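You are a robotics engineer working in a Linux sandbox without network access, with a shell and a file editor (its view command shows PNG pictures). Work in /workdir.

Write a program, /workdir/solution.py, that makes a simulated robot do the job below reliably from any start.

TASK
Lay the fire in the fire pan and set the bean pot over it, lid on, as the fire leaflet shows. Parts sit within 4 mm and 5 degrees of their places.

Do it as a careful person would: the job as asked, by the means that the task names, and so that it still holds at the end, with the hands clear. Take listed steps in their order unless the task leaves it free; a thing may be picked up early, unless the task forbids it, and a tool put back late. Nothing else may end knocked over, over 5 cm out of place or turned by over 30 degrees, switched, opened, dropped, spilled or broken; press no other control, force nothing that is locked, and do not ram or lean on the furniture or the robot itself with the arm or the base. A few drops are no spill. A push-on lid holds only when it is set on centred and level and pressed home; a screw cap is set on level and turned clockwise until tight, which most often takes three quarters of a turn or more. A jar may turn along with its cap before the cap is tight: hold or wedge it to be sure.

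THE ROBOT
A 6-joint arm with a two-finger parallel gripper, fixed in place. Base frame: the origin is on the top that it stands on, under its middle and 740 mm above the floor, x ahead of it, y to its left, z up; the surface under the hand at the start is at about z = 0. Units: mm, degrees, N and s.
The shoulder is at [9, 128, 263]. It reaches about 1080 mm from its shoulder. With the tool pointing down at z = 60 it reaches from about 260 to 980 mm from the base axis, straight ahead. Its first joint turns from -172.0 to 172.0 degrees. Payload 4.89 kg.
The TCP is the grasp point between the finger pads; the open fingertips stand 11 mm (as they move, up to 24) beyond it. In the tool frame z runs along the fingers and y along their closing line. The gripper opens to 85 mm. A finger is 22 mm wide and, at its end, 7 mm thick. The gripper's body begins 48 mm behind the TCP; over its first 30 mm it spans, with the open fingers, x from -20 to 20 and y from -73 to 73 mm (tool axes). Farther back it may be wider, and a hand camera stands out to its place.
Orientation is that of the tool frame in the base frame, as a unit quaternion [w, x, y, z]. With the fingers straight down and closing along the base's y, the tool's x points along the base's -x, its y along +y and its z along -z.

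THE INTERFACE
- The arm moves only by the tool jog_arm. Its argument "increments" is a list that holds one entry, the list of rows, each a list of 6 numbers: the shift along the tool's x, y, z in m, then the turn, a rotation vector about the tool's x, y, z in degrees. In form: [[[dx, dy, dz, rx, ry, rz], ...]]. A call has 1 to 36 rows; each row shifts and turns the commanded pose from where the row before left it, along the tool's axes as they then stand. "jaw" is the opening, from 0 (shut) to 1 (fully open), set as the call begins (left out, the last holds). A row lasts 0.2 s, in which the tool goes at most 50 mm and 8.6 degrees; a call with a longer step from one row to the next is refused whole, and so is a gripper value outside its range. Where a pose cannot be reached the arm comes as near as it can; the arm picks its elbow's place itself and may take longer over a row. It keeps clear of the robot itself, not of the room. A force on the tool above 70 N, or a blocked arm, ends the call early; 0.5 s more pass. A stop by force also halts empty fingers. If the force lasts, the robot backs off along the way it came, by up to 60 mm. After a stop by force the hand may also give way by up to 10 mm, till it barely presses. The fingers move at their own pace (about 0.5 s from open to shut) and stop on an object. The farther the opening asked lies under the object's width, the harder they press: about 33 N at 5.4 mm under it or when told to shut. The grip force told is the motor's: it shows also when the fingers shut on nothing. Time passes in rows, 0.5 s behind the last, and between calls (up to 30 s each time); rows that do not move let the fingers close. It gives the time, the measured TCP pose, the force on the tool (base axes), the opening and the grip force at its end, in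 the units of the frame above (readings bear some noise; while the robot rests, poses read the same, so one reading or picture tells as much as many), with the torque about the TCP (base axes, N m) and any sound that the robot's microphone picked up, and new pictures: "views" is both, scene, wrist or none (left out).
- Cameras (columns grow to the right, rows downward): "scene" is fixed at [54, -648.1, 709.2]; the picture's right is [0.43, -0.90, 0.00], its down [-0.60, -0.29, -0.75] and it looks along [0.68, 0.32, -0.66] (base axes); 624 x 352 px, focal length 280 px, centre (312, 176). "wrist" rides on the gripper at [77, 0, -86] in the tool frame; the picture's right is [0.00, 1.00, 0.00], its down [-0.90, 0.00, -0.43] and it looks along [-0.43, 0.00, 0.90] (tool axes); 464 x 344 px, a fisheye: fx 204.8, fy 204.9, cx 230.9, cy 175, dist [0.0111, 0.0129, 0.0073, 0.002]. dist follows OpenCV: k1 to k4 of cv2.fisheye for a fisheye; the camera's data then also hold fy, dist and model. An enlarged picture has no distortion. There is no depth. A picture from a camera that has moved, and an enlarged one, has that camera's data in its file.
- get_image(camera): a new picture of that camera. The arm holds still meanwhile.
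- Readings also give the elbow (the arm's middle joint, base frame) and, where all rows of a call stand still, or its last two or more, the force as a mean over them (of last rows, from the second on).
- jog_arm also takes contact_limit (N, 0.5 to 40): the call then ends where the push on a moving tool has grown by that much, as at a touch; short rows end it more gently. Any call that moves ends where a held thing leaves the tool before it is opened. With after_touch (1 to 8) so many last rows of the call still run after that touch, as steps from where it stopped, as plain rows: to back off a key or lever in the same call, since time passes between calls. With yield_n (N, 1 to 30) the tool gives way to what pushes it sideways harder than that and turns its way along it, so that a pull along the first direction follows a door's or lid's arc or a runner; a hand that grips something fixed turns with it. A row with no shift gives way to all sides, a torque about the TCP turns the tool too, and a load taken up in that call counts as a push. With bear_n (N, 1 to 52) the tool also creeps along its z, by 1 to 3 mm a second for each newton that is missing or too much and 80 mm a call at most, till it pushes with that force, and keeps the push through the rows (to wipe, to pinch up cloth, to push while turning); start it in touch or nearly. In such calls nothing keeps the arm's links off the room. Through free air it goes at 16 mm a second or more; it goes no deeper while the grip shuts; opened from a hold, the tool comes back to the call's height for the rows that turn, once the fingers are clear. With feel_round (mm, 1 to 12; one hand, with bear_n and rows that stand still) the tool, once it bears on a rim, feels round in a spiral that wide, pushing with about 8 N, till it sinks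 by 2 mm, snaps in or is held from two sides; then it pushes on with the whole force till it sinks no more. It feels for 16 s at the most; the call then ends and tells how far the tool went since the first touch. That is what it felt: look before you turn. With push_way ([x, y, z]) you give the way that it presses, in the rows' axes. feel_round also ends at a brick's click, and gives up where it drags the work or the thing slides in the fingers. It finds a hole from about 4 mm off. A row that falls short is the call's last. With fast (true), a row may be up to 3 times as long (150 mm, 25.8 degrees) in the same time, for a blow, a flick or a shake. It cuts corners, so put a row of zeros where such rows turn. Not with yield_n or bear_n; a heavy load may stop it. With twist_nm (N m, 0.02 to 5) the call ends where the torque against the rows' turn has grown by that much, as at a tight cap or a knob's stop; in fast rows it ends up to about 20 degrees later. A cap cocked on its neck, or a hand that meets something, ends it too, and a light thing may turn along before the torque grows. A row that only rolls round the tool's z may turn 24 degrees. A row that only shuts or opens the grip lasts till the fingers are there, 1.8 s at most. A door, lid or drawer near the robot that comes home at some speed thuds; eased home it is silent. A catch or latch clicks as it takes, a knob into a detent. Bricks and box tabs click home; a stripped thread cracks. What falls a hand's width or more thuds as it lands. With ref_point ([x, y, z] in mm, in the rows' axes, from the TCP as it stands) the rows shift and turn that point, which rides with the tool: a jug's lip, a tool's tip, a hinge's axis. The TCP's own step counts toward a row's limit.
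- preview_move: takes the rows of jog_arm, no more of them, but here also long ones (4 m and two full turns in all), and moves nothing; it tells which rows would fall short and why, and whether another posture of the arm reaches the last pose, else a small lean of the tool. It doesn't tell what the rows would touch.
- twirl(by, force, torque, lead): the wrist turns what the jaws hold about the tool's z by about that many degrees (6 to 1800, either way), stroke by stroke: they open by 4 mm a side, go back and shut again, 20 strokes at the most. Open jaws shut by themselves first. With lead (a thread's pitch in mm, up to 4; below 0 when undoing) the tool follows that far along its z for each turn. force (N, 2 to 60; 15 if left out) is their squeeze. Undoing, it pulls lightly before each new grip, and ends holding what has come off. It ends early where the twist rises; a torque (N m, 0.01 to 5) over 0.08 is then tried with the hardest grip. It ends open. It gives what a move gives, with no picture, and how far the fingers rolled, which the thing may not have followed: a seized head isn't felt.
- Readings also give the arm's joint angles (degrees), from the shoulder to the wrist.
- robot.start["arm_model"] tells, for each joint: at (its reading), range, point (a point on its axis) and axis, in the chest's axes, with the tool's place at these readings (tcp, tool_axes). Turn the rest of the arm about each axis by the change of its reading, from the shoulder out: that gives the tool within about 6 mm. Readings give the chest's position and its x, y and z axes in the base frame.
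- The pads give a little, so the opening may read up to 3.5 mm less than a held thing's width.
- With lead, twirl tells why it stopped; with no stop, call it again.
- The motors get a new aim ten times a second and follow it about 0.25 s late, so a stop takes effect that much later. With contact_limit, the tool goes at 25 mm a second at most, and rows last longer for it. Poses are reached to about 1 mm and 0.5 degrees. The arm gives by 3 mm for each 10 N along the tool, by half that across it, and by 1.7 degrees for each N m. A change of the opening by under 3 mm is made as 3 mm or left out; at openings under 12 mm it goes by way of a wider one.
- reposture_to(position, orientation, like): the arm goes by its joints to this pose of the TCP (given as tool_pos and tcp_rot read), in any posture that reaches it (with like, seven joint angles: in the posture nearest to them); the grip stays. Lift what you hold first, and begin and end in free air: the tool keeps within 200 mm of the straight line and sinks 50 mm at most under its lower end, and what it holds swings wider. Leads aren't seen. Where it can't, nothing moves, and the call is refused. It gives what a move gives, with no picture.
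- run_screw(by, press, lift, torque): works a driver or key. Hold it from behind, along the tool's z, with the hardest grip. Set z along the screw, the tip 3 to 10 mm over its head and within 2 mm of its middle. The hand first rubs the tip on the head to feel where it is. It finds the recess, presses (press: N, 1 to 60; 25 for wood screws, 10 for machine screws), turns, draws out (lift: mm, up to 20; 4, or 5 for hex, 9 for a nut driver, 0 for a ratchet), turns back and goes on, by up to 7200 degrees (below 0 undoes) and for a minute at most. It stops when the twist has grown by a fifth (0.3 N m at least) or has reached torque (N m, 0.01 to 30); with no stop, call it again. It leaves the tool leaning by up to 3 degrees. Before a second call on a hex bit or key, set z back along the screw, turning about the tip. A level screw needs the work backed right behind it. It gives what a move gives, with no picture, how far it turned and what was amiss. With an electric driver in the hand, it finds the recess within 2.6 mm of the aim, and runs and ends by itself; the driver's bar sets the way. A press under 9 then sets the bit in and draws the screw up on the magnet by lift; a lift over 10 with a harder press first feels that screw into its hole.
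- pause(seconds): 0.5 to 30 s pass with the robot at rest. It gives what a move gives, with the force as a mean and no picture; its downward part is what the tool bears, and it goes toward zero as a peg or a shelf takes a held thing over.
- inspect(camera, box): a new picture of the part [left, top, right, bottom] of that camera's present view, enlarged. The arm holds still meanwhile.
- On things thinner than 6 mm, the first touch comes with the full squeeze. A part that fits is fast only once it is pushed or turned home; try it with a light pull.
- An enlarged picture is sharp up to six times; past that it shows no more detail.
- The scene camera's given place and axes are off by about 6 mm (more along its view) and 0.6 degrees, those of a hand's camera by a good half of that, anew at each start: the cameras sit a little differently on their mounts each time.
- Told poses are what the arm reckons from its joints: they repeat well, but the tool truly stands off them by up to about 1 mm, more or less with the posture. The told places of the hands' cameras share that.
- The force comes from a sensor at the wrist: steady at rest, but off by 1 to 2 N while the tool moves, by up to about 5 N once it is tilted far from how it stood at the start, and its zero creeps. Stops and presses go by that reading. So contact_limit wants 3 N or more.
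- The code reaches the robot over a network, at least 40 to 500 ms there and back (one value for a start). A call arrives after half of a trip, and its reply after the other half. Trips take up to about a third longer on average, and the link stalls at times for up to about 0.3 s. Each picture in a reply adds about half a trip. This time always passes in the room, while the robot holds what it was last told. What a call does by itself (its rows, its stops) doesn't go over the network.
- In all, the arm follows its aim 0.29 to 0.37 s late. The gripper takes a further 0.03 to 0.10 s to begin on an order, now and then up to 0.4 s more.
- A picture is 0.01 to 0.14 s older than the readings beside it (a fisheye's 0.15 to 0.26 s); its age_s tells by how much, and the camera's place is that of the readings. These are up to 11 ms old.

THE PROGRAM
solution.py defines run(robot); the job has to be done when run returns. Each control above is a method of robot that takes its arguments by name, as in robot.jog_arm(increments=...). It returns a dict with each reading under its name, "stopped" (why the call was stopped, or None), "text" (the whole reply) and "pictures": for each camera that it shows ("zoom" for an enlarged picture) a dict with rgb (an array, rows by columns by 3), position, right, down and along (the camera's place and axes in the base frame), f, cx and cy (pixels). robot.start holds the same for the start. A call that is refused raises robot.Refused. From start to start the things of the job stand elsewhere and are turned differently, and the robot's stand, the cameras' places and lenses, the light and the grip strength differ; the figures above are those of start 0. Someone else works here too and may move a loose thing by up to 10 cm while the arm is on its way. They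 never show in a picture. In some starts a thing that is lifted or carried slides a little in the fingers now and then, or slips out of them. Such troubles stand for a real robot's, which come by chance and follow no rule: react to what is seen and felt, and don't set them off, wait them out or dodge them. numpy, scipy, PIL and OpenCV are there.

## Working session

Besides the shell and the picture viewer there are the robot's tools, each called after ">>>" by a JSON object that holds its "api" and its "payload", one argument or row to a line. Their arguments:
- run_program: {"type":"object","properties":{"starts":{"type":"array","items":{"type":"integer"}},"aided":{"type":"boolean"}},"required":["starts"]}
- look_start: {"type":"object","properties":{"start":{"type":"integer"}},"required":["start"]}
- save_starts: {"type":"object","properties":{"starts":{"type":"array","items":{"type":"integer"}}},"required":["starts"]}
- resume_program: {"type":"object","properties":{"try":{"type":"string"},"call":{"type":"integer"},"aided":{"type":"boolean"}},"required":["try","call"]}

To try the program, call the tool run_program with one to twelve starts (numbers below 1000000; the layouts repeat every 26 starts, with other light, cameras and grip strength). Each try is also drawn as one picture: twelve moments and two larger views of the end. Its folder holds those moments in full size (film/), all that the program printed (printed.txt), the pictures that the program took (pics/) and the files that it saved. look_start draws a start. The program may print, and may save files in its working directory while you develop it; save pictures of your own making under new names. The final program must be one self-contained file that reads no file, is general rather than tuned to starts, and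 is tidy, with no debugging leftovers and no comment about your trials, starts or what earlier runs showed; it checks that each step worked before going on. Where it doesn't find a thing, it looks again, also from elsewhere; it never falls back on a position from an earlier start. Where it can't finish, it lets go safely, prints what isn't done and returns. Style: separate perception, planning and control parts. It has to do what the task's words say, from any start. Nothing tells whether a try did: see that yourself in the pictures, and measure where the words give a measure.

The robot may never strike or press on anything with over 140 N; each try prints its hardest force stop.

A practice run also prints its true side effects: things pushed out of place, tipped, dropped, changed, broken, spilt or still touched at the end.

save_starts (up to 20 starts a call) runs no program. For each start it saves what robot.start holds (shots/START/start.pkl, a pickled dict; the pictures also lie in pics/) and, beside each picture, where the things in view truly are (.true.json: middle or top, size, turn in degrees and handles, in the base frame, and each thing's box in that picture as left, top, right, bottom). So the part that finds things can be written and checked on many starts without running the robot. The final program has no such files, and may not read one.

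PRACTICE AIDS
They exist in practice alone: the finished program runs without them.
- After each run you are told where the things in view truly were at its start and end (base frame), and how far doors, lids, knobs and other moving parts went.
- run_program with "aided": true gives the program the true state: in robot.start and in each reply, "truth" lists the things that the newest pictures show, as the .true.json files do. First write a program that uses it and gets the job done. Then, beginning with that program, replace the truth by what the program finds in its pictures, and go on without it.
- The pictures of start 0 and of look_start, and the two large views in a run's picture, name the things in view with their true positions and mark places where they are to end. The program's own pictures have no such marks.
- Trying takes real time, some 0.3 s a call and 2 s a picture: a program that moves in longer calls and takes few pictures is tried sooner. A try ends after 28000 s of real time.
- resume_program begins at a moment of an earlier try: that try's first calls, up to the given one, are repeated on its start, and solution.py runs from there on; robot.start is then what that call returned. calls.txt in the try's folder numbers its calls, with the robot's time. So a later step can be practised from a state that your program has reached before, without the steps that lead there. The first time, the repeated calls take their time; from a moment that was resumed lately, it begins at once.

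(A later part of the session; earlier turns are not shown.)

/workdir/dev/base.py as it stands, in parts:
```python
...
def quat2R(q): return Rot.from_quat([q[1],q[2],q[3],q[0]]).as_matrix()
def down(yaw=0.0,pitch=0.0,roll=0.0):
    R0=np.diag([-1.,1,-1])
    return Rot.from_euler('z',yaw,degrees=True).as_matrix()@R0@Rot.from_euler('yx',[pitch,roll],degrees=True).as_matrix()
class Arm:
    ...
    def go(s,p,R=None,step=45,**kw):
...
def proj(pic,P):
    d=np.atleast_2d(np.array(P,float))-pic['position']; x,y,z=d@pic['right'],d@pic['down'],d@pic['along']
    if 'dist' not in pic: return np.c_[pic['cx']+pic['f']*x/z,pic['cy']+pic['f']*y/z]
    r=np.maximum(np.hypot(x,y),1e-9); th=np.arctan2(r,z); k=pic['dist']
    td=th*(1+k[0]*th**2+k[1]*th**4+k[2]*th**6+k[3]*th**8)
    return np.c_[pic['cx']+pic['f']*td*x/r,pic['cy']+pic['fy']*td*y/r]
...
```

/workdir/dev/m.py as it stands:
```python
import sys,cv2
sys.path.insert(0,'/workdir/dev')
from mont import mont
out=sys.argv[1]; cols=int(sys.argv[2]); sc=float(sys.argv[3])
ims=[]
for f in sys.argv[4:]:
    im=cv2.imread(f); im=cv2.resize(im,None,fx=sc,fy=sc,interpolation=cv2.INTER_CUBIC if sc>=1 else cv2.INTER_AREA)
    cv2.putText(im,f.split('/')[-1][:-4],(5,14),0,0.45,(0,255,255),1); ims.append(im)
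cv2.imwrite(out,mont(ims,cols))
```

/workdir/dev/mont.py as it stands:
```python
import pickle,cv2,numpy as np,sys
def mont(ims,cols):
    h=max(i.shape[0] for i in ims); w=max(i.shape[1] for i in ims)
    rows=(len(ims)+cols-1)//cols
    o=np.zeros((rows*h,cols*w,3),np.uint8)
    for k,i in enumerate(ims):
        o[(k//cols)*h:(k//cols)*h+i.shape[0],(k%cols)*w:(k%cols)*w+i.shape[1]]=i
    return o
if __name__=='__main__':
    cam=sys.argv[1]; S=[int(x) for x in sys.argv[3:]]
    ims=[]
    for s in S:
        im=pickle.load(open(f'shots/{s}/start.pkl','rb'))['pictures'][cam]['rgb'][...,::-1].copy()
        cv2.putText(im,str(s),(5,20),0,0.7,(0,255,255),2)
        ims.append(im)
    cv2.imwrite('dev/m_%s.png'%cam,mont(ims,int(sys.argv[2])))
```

>>> {"api": "run_program", "payload": {
  "starts": [4]
}}

```text
start 4: the program crashed; ended at 16 s after 19 calls; force stops 0; side effects: none; picture: runs/008_start4/film.png
truly, at the start (base frame, mm): fire grate middle [750.0, 93.0, 18.0], turned 0.0 degrees; fire starter middle [304.0, -85.0, 27.0], turned -6.0 degrees; kindling stick middle [474.0, -85.0, 21.0], turned -177.0 degrees; kindling stick middle [470.0, -160.0, 21.0], turned -174.0 degrees; kindling stick middle [740.0, -40.0, 21.0], turned 0.0 degrees; kindling stick middle [740.0, -89.0, 21.0], turned 0.0 degrees; kindling stick middle [740.0, -138.0, 21.0], turned 0.0 degrees; kindling stick middle [897.0, -40.0, 21.0], turned 0.0 degrees; kindling stick middle [956.0, 20.0, 21.0], turned -9.0 degrees; kindling stick middle [897.0, -138.0, 21.0], turned 0.0 degrees; steel leg middle [380.0, -17.0, 76.0], turned 0.0 degrees; steel leg middle [380.0, 38.0, 76.0], turned 0.0 degrees; steel leg middle [380.0, 93.0, 76.0], turned 0.0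 degrees; steel leg middle [380.0, 148.0, 76.0], turned 0.0 degrees; pot ring middle [230.0, 73.0, 25.0], turned 0.0 degrees; blue bean pot middle [904.0, 155.0, 40.0], turned 156.0 degrees
truly, at the end (base frame, mm): fire grate middle [750.0, 93.0, 18.0], turned 0.0 degrees; fire starter middle [304.0, -85.0, 27.0], turned -6.0 degrees; kindling stick middle [474.0, -85.0, 21.0], turned -177.0 degrees; kindling stick middle [470.0, -160.0, 21.0], turned -174.0 degrees; kindling stick middle [740.0, -40.0, 21.0], turned 0.0 degrees; kindling stick middle [740.0, -89.0, 21.0], turned 0.0 degrees; kindling stick middle [740.0, -138.0, 21.0], turned 0.0 degrees; kindling stick middle [897.0, -40.0, 21.0], turned 0.0 degrees; kindling stick middle [956.0, 20.0, 21.0], turned -9.0 degrees; kindling stick middle [897.0, -138.0, 21.0], turned 0.0 degrees; steel leg middle [380.0, -17.0, 76.0], turned 0.0 degrees; steel leg middle [380.0, 38.0, 76.0], turned 0.0 degrees; steel leg middle [380.0, 93.0, 76.0], turned 0.0 degrees; steel leg middle [380.0, 148.0, 76.0], turned 0.0 degrees; pot ring middle [230.0, 73.0, 25.0], turned 0.0 degrees; blue bean pot middle [904.0, 155.0, 40.0], turned 156.0 degrees
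moment: [-0.13, 0.1, 0.02]
grip_width: 85.1
grasp_force: 0.1
joint angles: [-26.5, -3.2, 0.0, 111.8, 105.2, 110.7, -79.9]
elbow: [41.9, 16.9, 687.0]
joints allow a turn about the tool's z of: [250.0, -90.0]
chest position: [0.1, 0.3, 262.8]
chest axes: [[1.0, 0.0, 0.0], [0.0, 1.0, 0.0], [0.0, 0.0, 1.0]]
time_s: 6.6
tool_pos: [469.8, -150.2, 329.8]
tcp_rot: [-0.161, -0.447, 0.876, -0.083]
contact_force: [0.4, 0.6, -1.7]
mean force: [0.44, 0.73, -1.69]
moment: [-0.11, 0.12, 0.01]
grip_width: 29.9
grasp_force: 0.0
joint angles: [-26.5, -3.2, 0.0, 111.8, 105.2, 110.7, -79.9]
elbow: [41.9, 16.9, 687.0]
joints allow a turn about the tool's z of: [250.0, -90.0]
chest position: [0.1, 0.3, 262.8]
chest axes: [[1.0, 0.0, 0.0], [0.0, 1.0, 0.0], [0.0, 0.0, 1.0]]
time_s: 9.3
tool_pos: [469.8, -150.2, 329.8]
tcp_rot: [-0.161, -0.447, 0.876, -0.083]
contact_force: [0.5, 0.6, -1.5]
mean force: [0.42, 0.73, -1.69]
moment: [-0.11, 0.13, 0.01]
grip_width: 18.0
grasp_force: 0.2
joint angles: [-26.5, -3.2, 0.0, 111.8, 105.2, 110.7, -79.9]
elbow: [41.9, 16.9, 687.0]
joints allow a turn about the tool's z of: [250.0, -90.0]
chest position: [0.1, 0.3, 262.8]
chest axes: [[1.0, 0.0, 0.0], [0.0, 1.0, 0.0], [0.0, 0.0, 1.0]]
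time_s: 12.1
tool_pos: [469.8, -150.2, 329.8]
tcp_rot: [-0.161, -0.447, 0.876, -0.083]
contact_force: [0.3, 0.8, -1.6]
mean force: [0.4, 0.75, -1.69]
moment: [-0.13, 0.11, 0.01]
grip_width: 0.0
grasp_force: 20.7
joint angles: [-26.5, -3.2, 0.0, 111.8, 105.2, 110.7, -79.9]
elbow: [41.9, 16.9, 687.0]
joints allow a turn about the tool's z of: [250.0, -90.0]
chest position: [0.1, 0.3, 262.8]
chest axes: [[1.0, 0.0, 0.0], [0.0, 1.0, 0.0], [0.0, 0.0, 1.0]]
Traceback (most recent call last):
  File "solution.py", line 71, in run
    r=a.go(P,R2,jaw=30/85); shot(60,70); shot(110,120)
                                         ~~~~^^^^^^^^^
  File "solution.py", line 60, in shot
    robot.inspect(camera='scene',box=[int(u-h),int(v-h),int(u+h),int(v+h)])
    ~~~~~~~~~~~~~^^^^^^^^^^^^^^^^^^^^^^^^^^^^^^^^^^^^^^^^^^^^^^^^^^^^^^^^^^
Refused: -53 is not a number from 0 to 352
```

```bash
cd /workdir; python3 dev/m.py dev/a.png 4 1 runs/008_start4/pics/*zoom.png
```

```text
(no output)
```

View /workdir/dev/a.png

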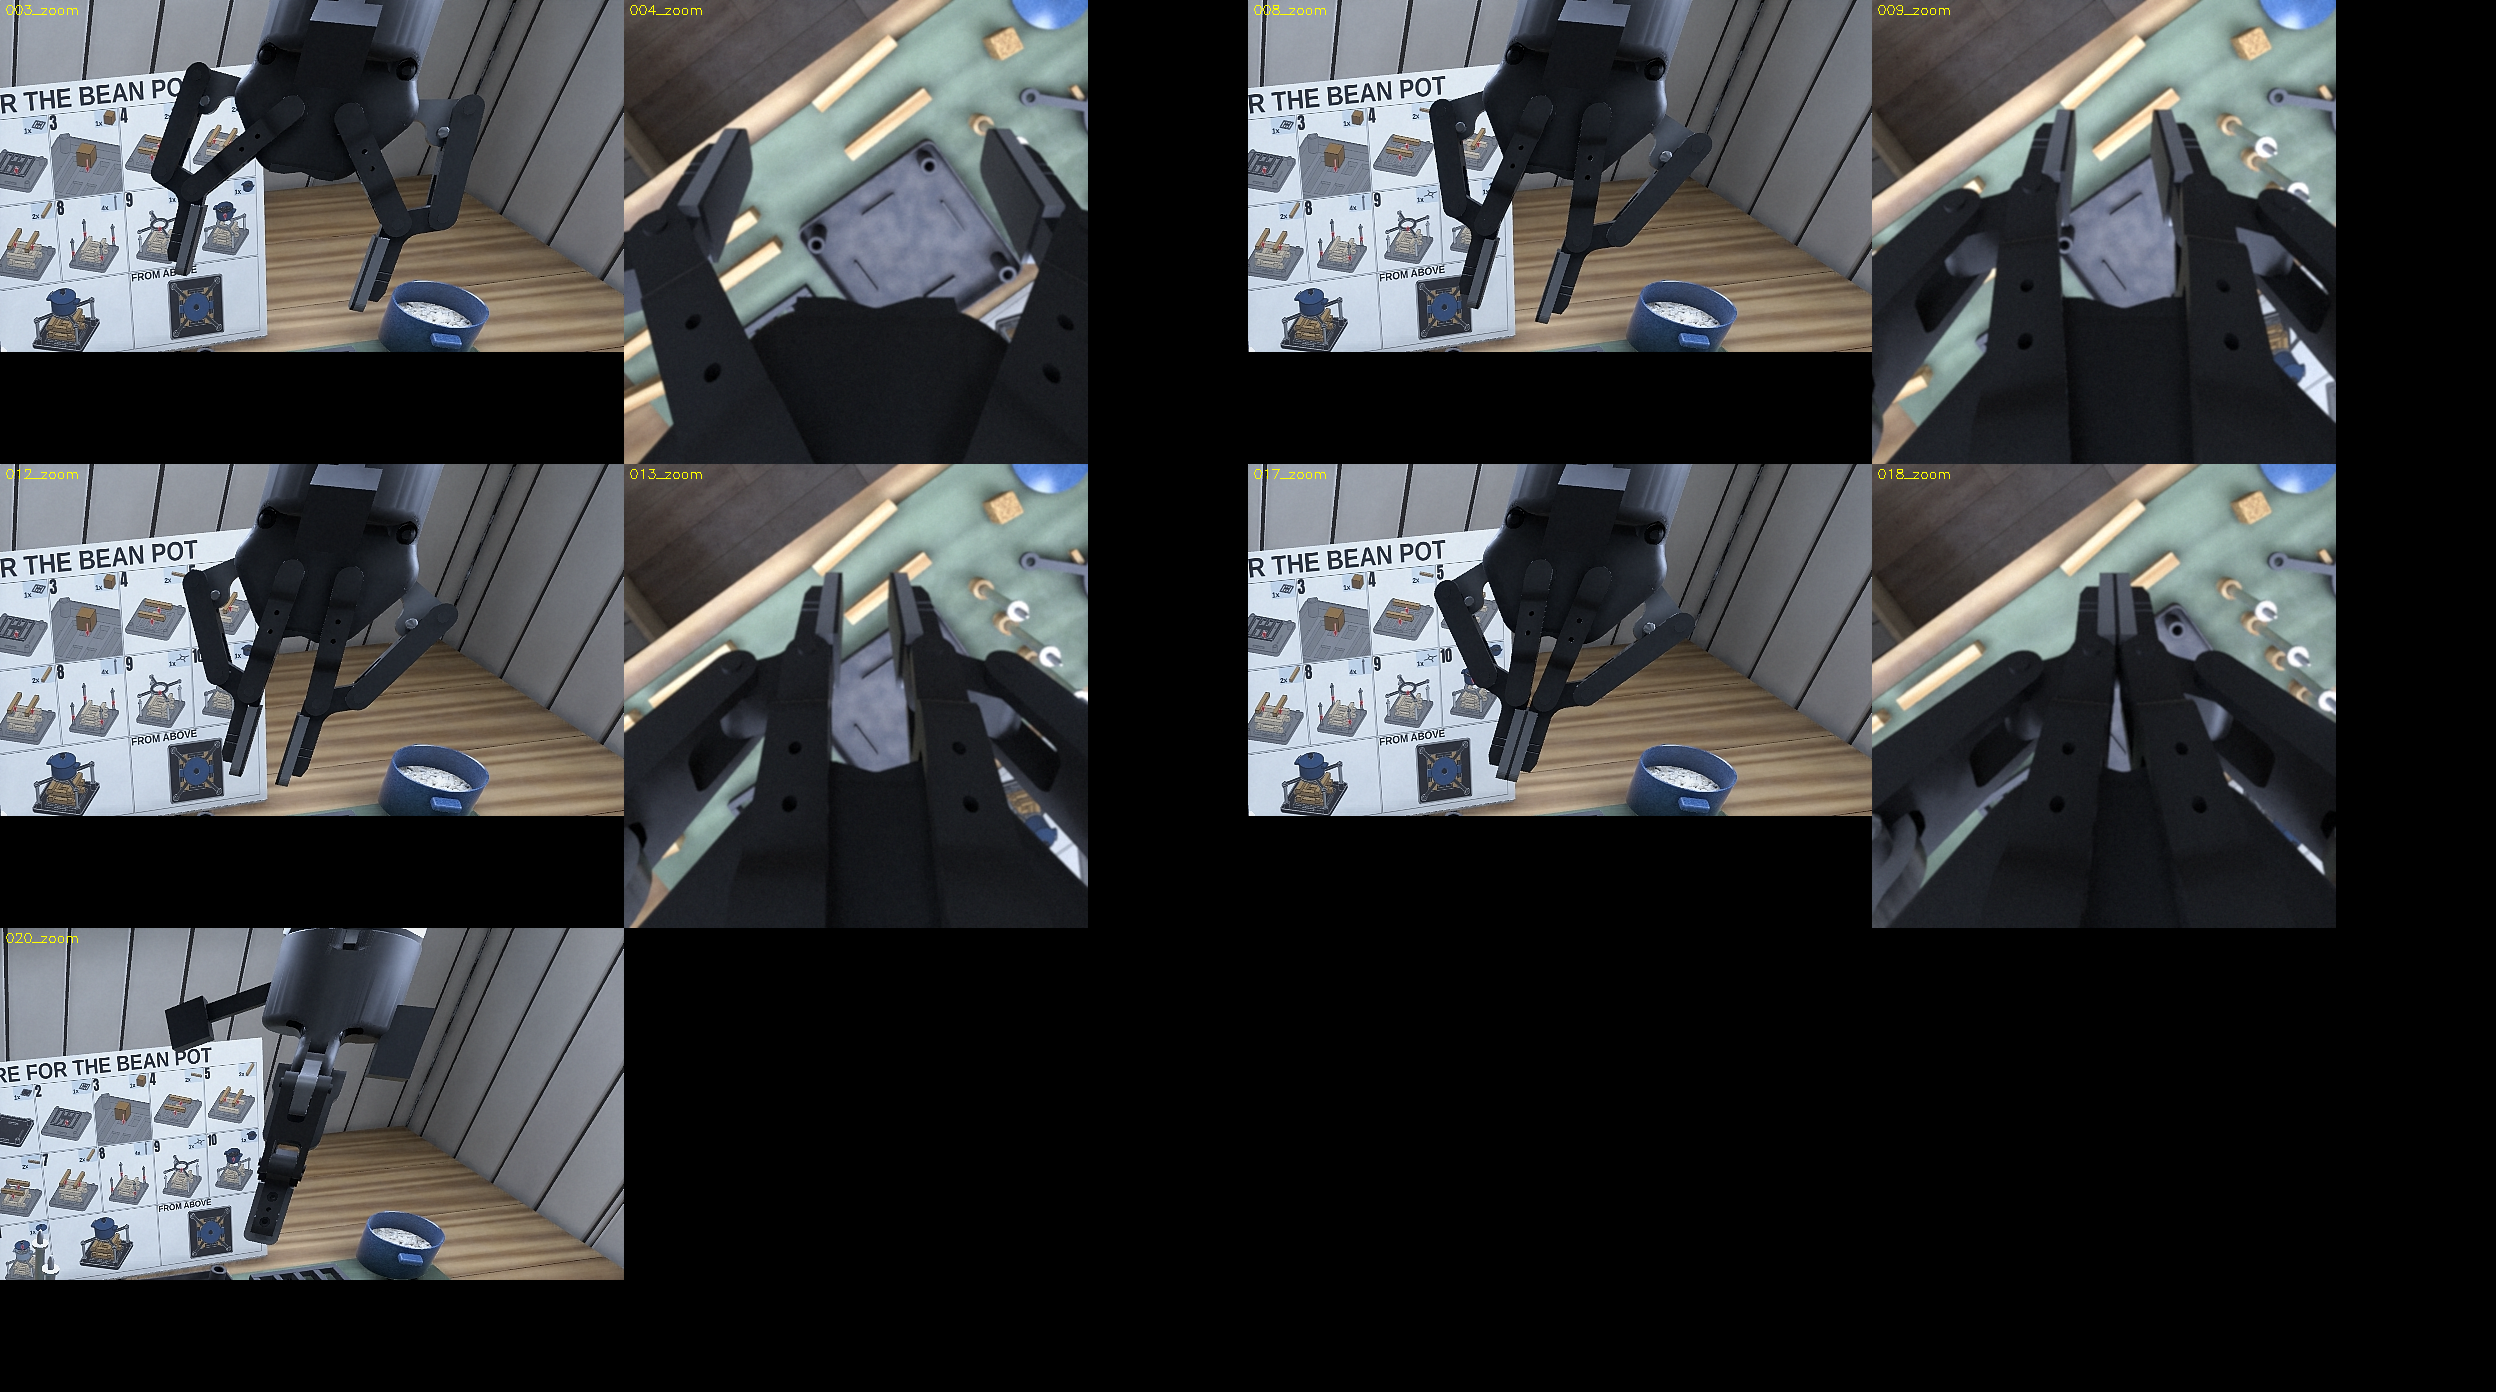

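```bash
cd /workdir; cat > dev/rect.py <<'E'
import cv2,json,numpy as np,sys
sys.path.insert(0,'/workdir/dev')
from base import *
def load(f):
    c=json.load(open(f[:-3]+'json'));c['rgb']=cv2.imread(f)[...,::-1].copy()
    for k in('position','right','down','along'): c[k]=np.array(c[k])
    return c
def rect(c,o,ex,ey,xr,yr,S,grid=10,gamma=0.6):
    X,Y=np.meshgrid(np.arange(xr[0],xr[1],1/S),np.arange(yr[0],yr[1],1/S))
    P=np.array(o)+X.reshape(-1,1)*np.array(ex)+Y.reshape(-1,1)*np.array(ey)
    uv=proj(c,P).astype(np.float32).reshape(*X.shape,2)
    im=cv2.remap(c['rgb'][...,::-1].copy(),uv[...,0],uv[...,1],cv2.INTER_CUBIC)
    im=(255*(im/255.)**gamma).astype(np.uint8)
    if grid:
        ov=im.copy()
        for x in range(int(np.ceil(xr[0]/grid))*grid,xr[1],grid):
            u=int(round((x-xr[0])*S));cv2.line(ov,(u,0),(u,im.shape[0]),(0,0,255) if x==0 else (0,255,255),1);cv2.putText(im,str(x),(u+1,12),0,.35,(0,0,255),1)
        for y in range(int(np.ceil(yr[0]/grid))*grid,yr[1],grid):
            v=int(round((y-yr[0])*S));cv2.line(ov,(0,v),(im.shape[1],v),(0,0,255) if y==0 else (0,255,255),1);cv2.putText(im,str(y),(1,v-1),0,.35,(0,0,255),1)
        im=cv2.addWeighted(im,.7,ov,.3,0)
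    return im
E
python3 - <<'E'
import sys; sys.path.insert(0,'dev')
from rect import *
from mont import mont
R=quat2R([-0.161, -0.447, 0.876, -0.083]);P=np.array([469.8,-150.2,329.8])
ims=[rect(load(f'runs/008_start4/pics/{n}_zoom.png'),P+R[:,0]*11,R[:,1],R[:,2],(-85,85),(-110,40),5.5,gamma=.45) for n in('003','008','017')]
R2=R@Rot.from_euler('z',90,degrees=True).as_matrix()
ims.append(rect(load('runs/008_start4/pics/020_zoom.png'),P,R2[:,0],R2[:,2],(-85,110),(-140,40),4.6,gamma=.45))
cv2.imwrite('dev/a.png',mont(ims,2))
E
```

```text
(no output)
```

View /workdir/dev/a.png

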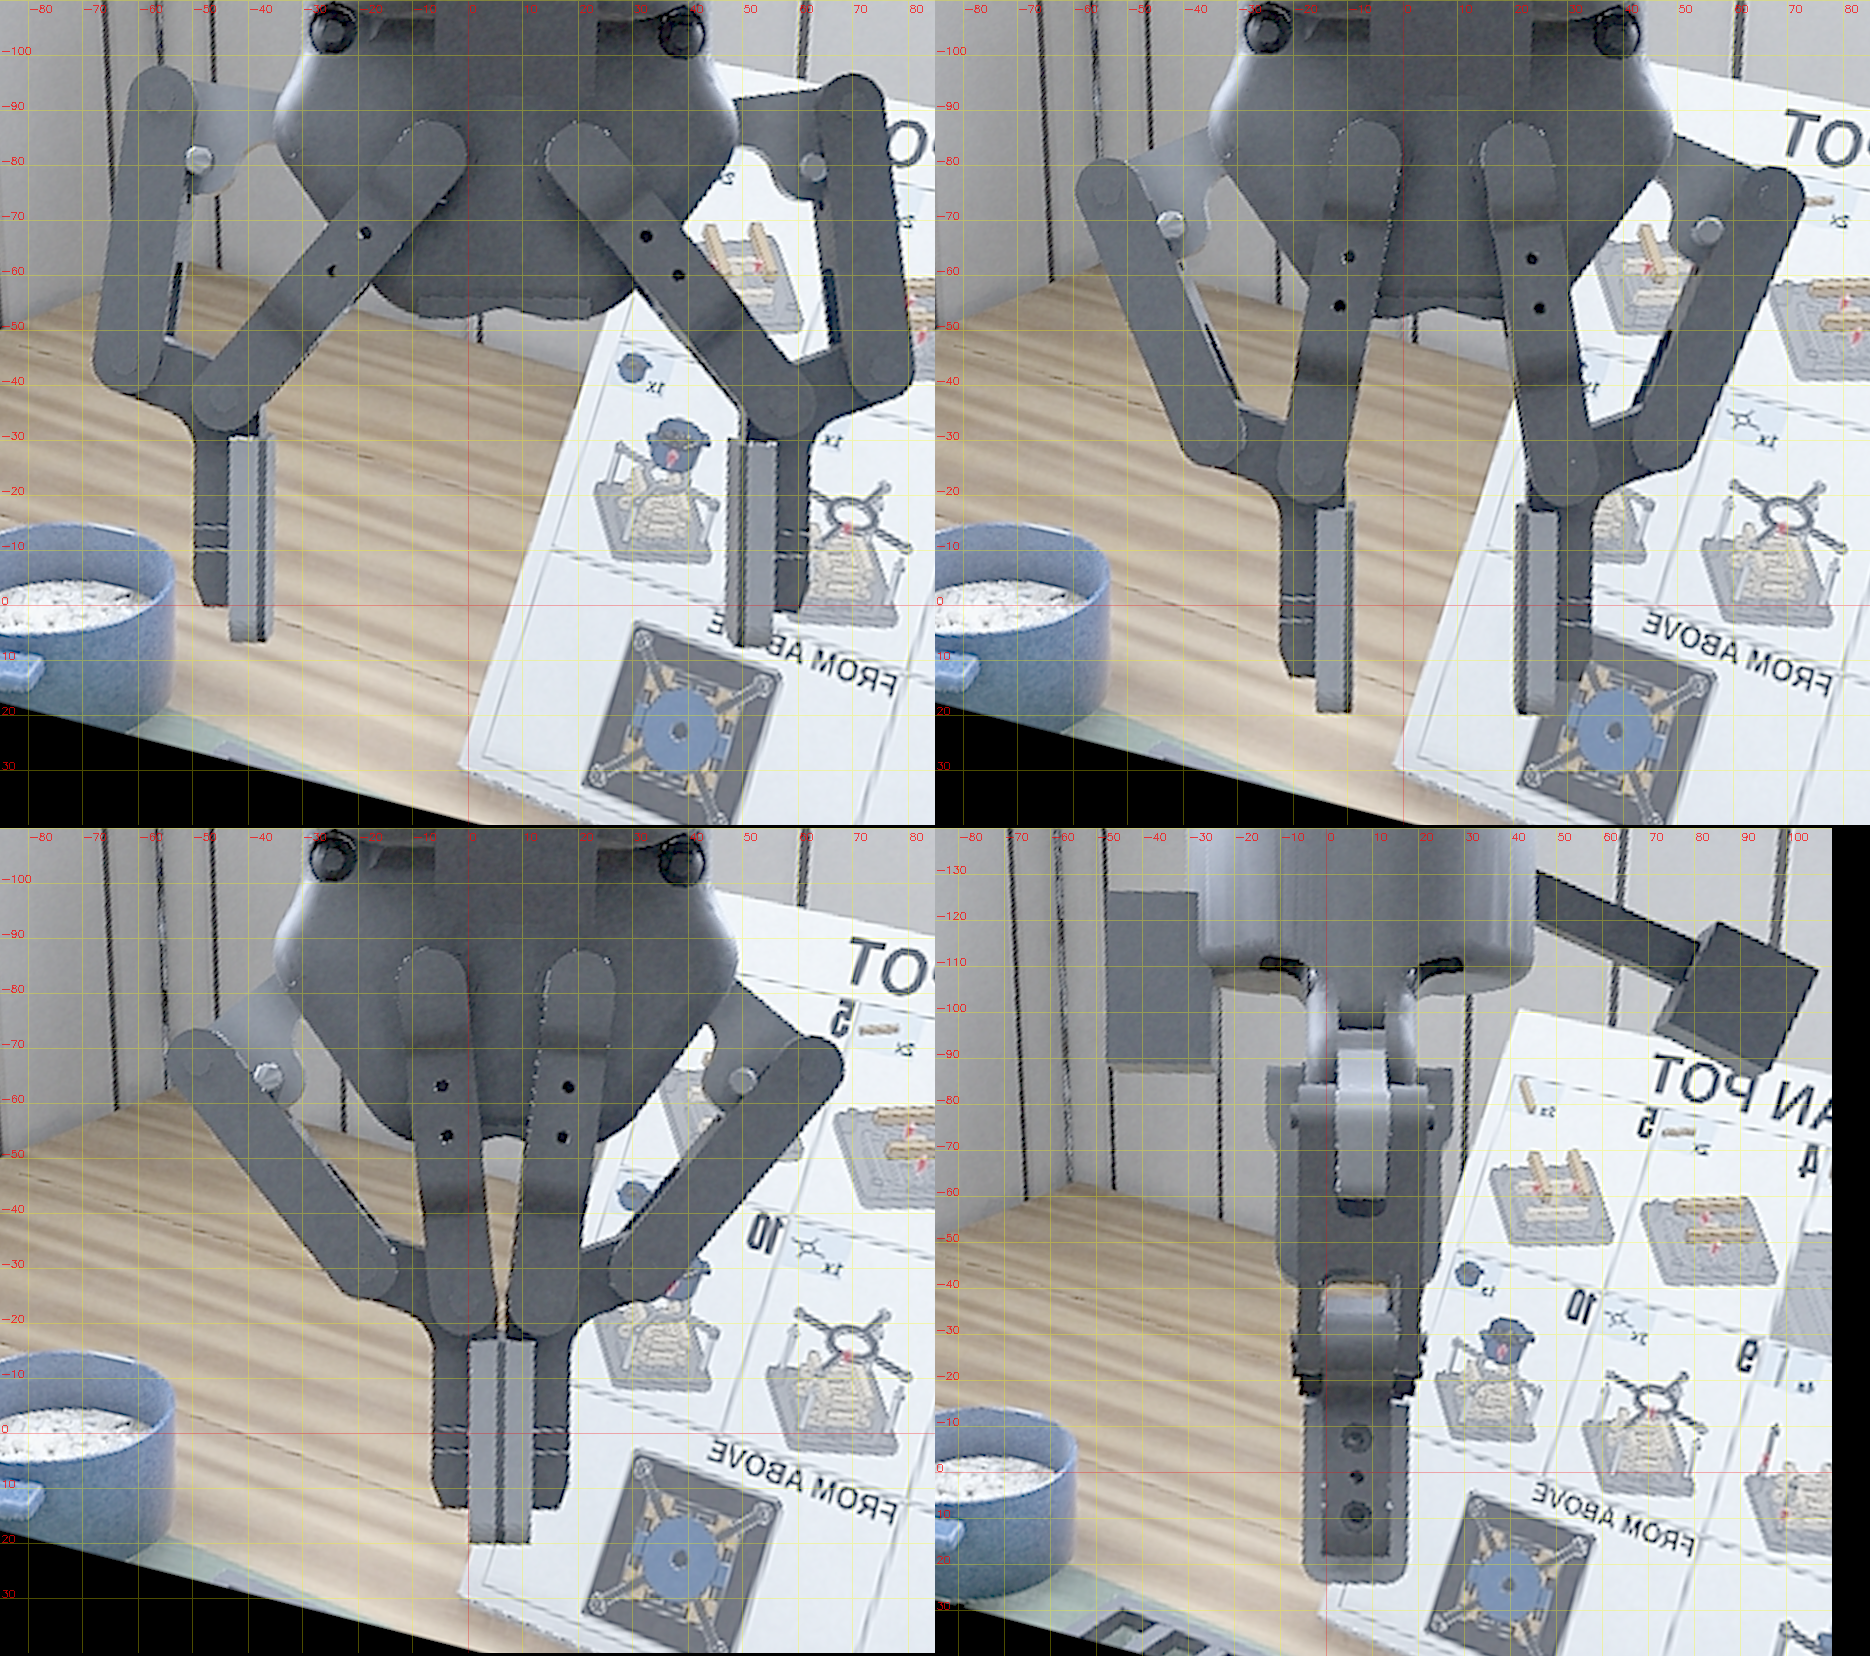

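```bash
cd /workdir; cat dev/base.py > solution.py; cat >> solution.py <<'E'
def run(robot):
    a=Arm(robot)
    r=a.go([450,0,250],down(0),views='both'); print([ (t['name'],t['centre'],t['size'],t['yaw']) for t in r['truth']['things'] if 'lid' in t['name']] if isinstance(r['truth'],dict) else [t for t in r['truth'] if 'lid' in t['name']])
    for tgt,Rr in (([215,-104,200],down(0)),([215,-104,55],down(0)),([215,-4,55],down(0)),([215,-4,55],down(0,20)),([215,-4,55],down(0,35)),([215,-4,55],down(-50,20)),([215,-4,55],down(130,-20)),([230,73,45],down(0)),([271,73,45],down(90)),([1027,59,35],down(0)),([1060,59,35],down(0))):
        rows,_,_=a.rows([([tgt[0],tgt[1],250],Rr),(tgt,Rr)])
        r=robot.preview_move(increments=[[[float(x) for x in r] for r in rows]]); print(tgt,len(rows),r)
    r=a.go([215,-4,200],down(0)); print({k:v for k,v in r.items() if k not in('truth',)})
E
```

```text
(no output)
```

>>> {"api": "run_program", "payload": {
  "starts": [4],
  "aided": true
}}

```text
start 4: the program ran to its end; ended at 5 s after 13 calls; force stops 0; side effects: none; picture: runs/009_start4/film.png
truly, at the start (base frame, mm): fire grate middle [750.0, 93.0, 18.0], turned 0.0 degrees; fire starter middle [304.0, -85.0, 27.0], turned -6.0 degrees; kindling stick middle [474.0, -85.0, 21.0], turned -177.0 degrees; kindling stick middle [470.0, -160.0, 21.0], turned -174.0 degrees; kindling stick middle [740.0, -40.0, 21.0], turned 0.0 degrees; kindling stick middle [740.0, -89.0, 21.0], turned 0.0 degrees; kindling stick middle [740.0, -138.0, 21.0], turned 0.0 degrees; kindling stick middle [897.0, -40.0, 21.0], turned 0.0 degrees; kindling stick middle [956.0, 20.0, 21.0], turned -9.0 degrees; kindling stick middle [897.0, -138.0, 21.0], turned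 0.0 degrees; steel leg middle [380.0, -17.0, 76.0], turned 0.0 degrees; steel leg middle [380.0, 38.0, 76.0], turned 0.0 degrees; steel leg middle [380.0, 93.0, 76.0], turned 0.0 degrees; steel leg middle [380.0, 148.0, 76.0], turned 0.0 degrees; pot ring middle [230.0, 73.0, 25.0], turned 0.0 degrees; blue bean pot middle [904.0, 155.0, 40.0], turned 156.0 degrees
truly, at the end (base frame, mm): fire grate middle [750.0, 93.0, 18.0], turned 0.0 degrees; fire starter middle [304.0, -85.0, 27.0], turned -6.0 degrees; kindling stick middle [474.0, -85.0, 21.0], turned -177.0 degrees; kindling stick middle [470.0, -160.0, 21.0], turned -174.0 degrees; kindling stick middle [740.0, -40.0, 21.0], turned 0.0 degrees; kindling stick middle [740.0, -89.0, 21.0], turned 0.0 degrees; kindling stick middle [740.0, -138.0, 21.0], turned 0.0 degrees; kindling stick middle [897.0, -40.0, 21.0], turned 0.0 degrees; kindling stick middle [956.0, 20.0, 21.0], turned -9.0 degrees; kindling stick middle [897.0, -138.0, 21.0], turned 0.0 degrees; steel leg middle [380.0, -17.0, 76.0], turned 0.0 degrees; steel leg middle [380.0, 38.0, 76.0], turned 0.0 degrees; steel leg middle [380.0, 93.0, 76.0], turned 0.0 degrees; steel leg middle [380.0, 148.0, 76.0], turned 0.0 degrees; pot ring middle [230.0, 73.0, 25.0], turned 0.0 degrees; blue bean pot middle [904.0, 155.0, 40.0], turned 156.0 degrees
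0, 18.0], 'yaw': 0.0, 'tilt': 0, 'foot_top_z': [12.0, 30.0]}, {'name': 'kindling stick', 'centre': [897.0, -40.0, 21.0], 'size': [125.0, 18.0, 18.0], 'yaw': 0.0, 'tilt': 0, 'foot_top_z': [12.0, 30.0]}, {'name': 'kindling stick', 'centre': [956.0, 20.0, 21.0], 'size': [125.0, 18.0, 18.0], 'yaw': -9.0, 'tilt': 0, 'foot_top_z': [12.0, 30.0]}, {'name': 'kindling stick', 'centre': [897.0, -138.0, 21.0], 'size': [125.0, 18.0, 18.0], 'yaw': 0.0, 'tilt': 0, 'foot_top_z': [12.0, 30.0]}, {'name': 'steel leg', 'centre': [380.0, -17.0, 76.0], 'size': [20.0, 20.0, 128.0], 'yaw': 0.0, 'tilt': 0, 'foot_top_z': [12.0, 140.0]}, {'name': 'steel leg', 'centre': [380.0, 38.0, 76.0], 'size': [20.0, 20.0, 128.0], 'yaw': 0.0, 'tilt': 0, 'foot_top_z': [12.0, 140.0]}, {'name': 'steel leg', 'centre': [380.0, 93.0, 76.0], 'size': [20.0, 20.0, 128.0], 'yaw': 0.0, 'tilt': 0, 'foot_top_z': [12.0, 140.0]}, {'name': 'steel leg', 'centre': [380.0, 148.0, 76.0], 'size': [20.0, 20.0, 128.0], 'yaw': 0.0, 'tilt': 0, 'foot_top_z': [12.0, 140.0]}, {'name': 'pot ring', 'centre': [230.0, 73.0, 25.0], 'size': [189.0, 188.0, 8.0], 'yaw': 0.0, 'tilt': 0, 'foot_top_z': [21.0, 29.0]}, {'name': 'blue bean pot', 'centre': [904.0, 155.0, 40.0], 'size': [98.0, 132.0, 56.0], 'yaw': 156.0, 'tilt': 0, 'foot_top_z': [12.0, 68.0]}], 'pictures': {}}
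{'stopped': None, 'text': "time_s: 5.4\ntool_pos: [254.1, -3.8, 208.5]\ntcp_rot: [0.001, 0.0, 1.0, 0.0]\ncontact_force: [0.8, -0.1, -1.1]\nmoment: [0.01, 0.12, 0.0]\ngrip_width: 85.1\ngrasp_force: 0.0\njoint angles: [-44.8, -55.0, 0.0, 153.3, 98.4, 90.0, -44.9]\nelbow: [-182.0, 249.9, 507.1]\nout of reach, approached as far as the arm can: row 6 (row 6: the arm would meet the robot's body; short by 40.0 mm and 0.0 degrees)\njoints allow a turn about the tool's z of: [0.0, 0.0]\nchest position: [0.1, 0.3, 262.8]\nchest axes: [[1.0, 0.0, 0.0], [0.0, 1.0, 0.0], [0.0, 0.0, 1.0]]", 'time_s': 5.4, 'tool_pos': [254.1, -3.8, 208.5], 'tcp_rot': [0.001, 0.0, 1.0, 0.0], 'contact_force': [0.8, -0.1, -1.1], 'moment': [0.01, 0.12, 0.0], 'grip_width': 85.1, 'grasp_force': 0.0, 'joint angles': [-44.8, -55.0, 0.0, 153.3, 98.4, 90.0, -44.9], 'elbow': [-182.0, 249.9, 507.1], 'out of reach, approached as far as the arm can': "row 6 (row 6: the arm would meet the robot's body; short by 40.0 mm and 0.0 degrees)", "joints allow a turn about the tool's z of": [0.0, 0.0], 'chest position': [0.1, 0.3, 262.8], 'chest axes': [[1.0, 0.0, 0.0], [0.0, 1.0, 0.0], [0.0, 0.0, 1.0]], 'pictures': {}}
```

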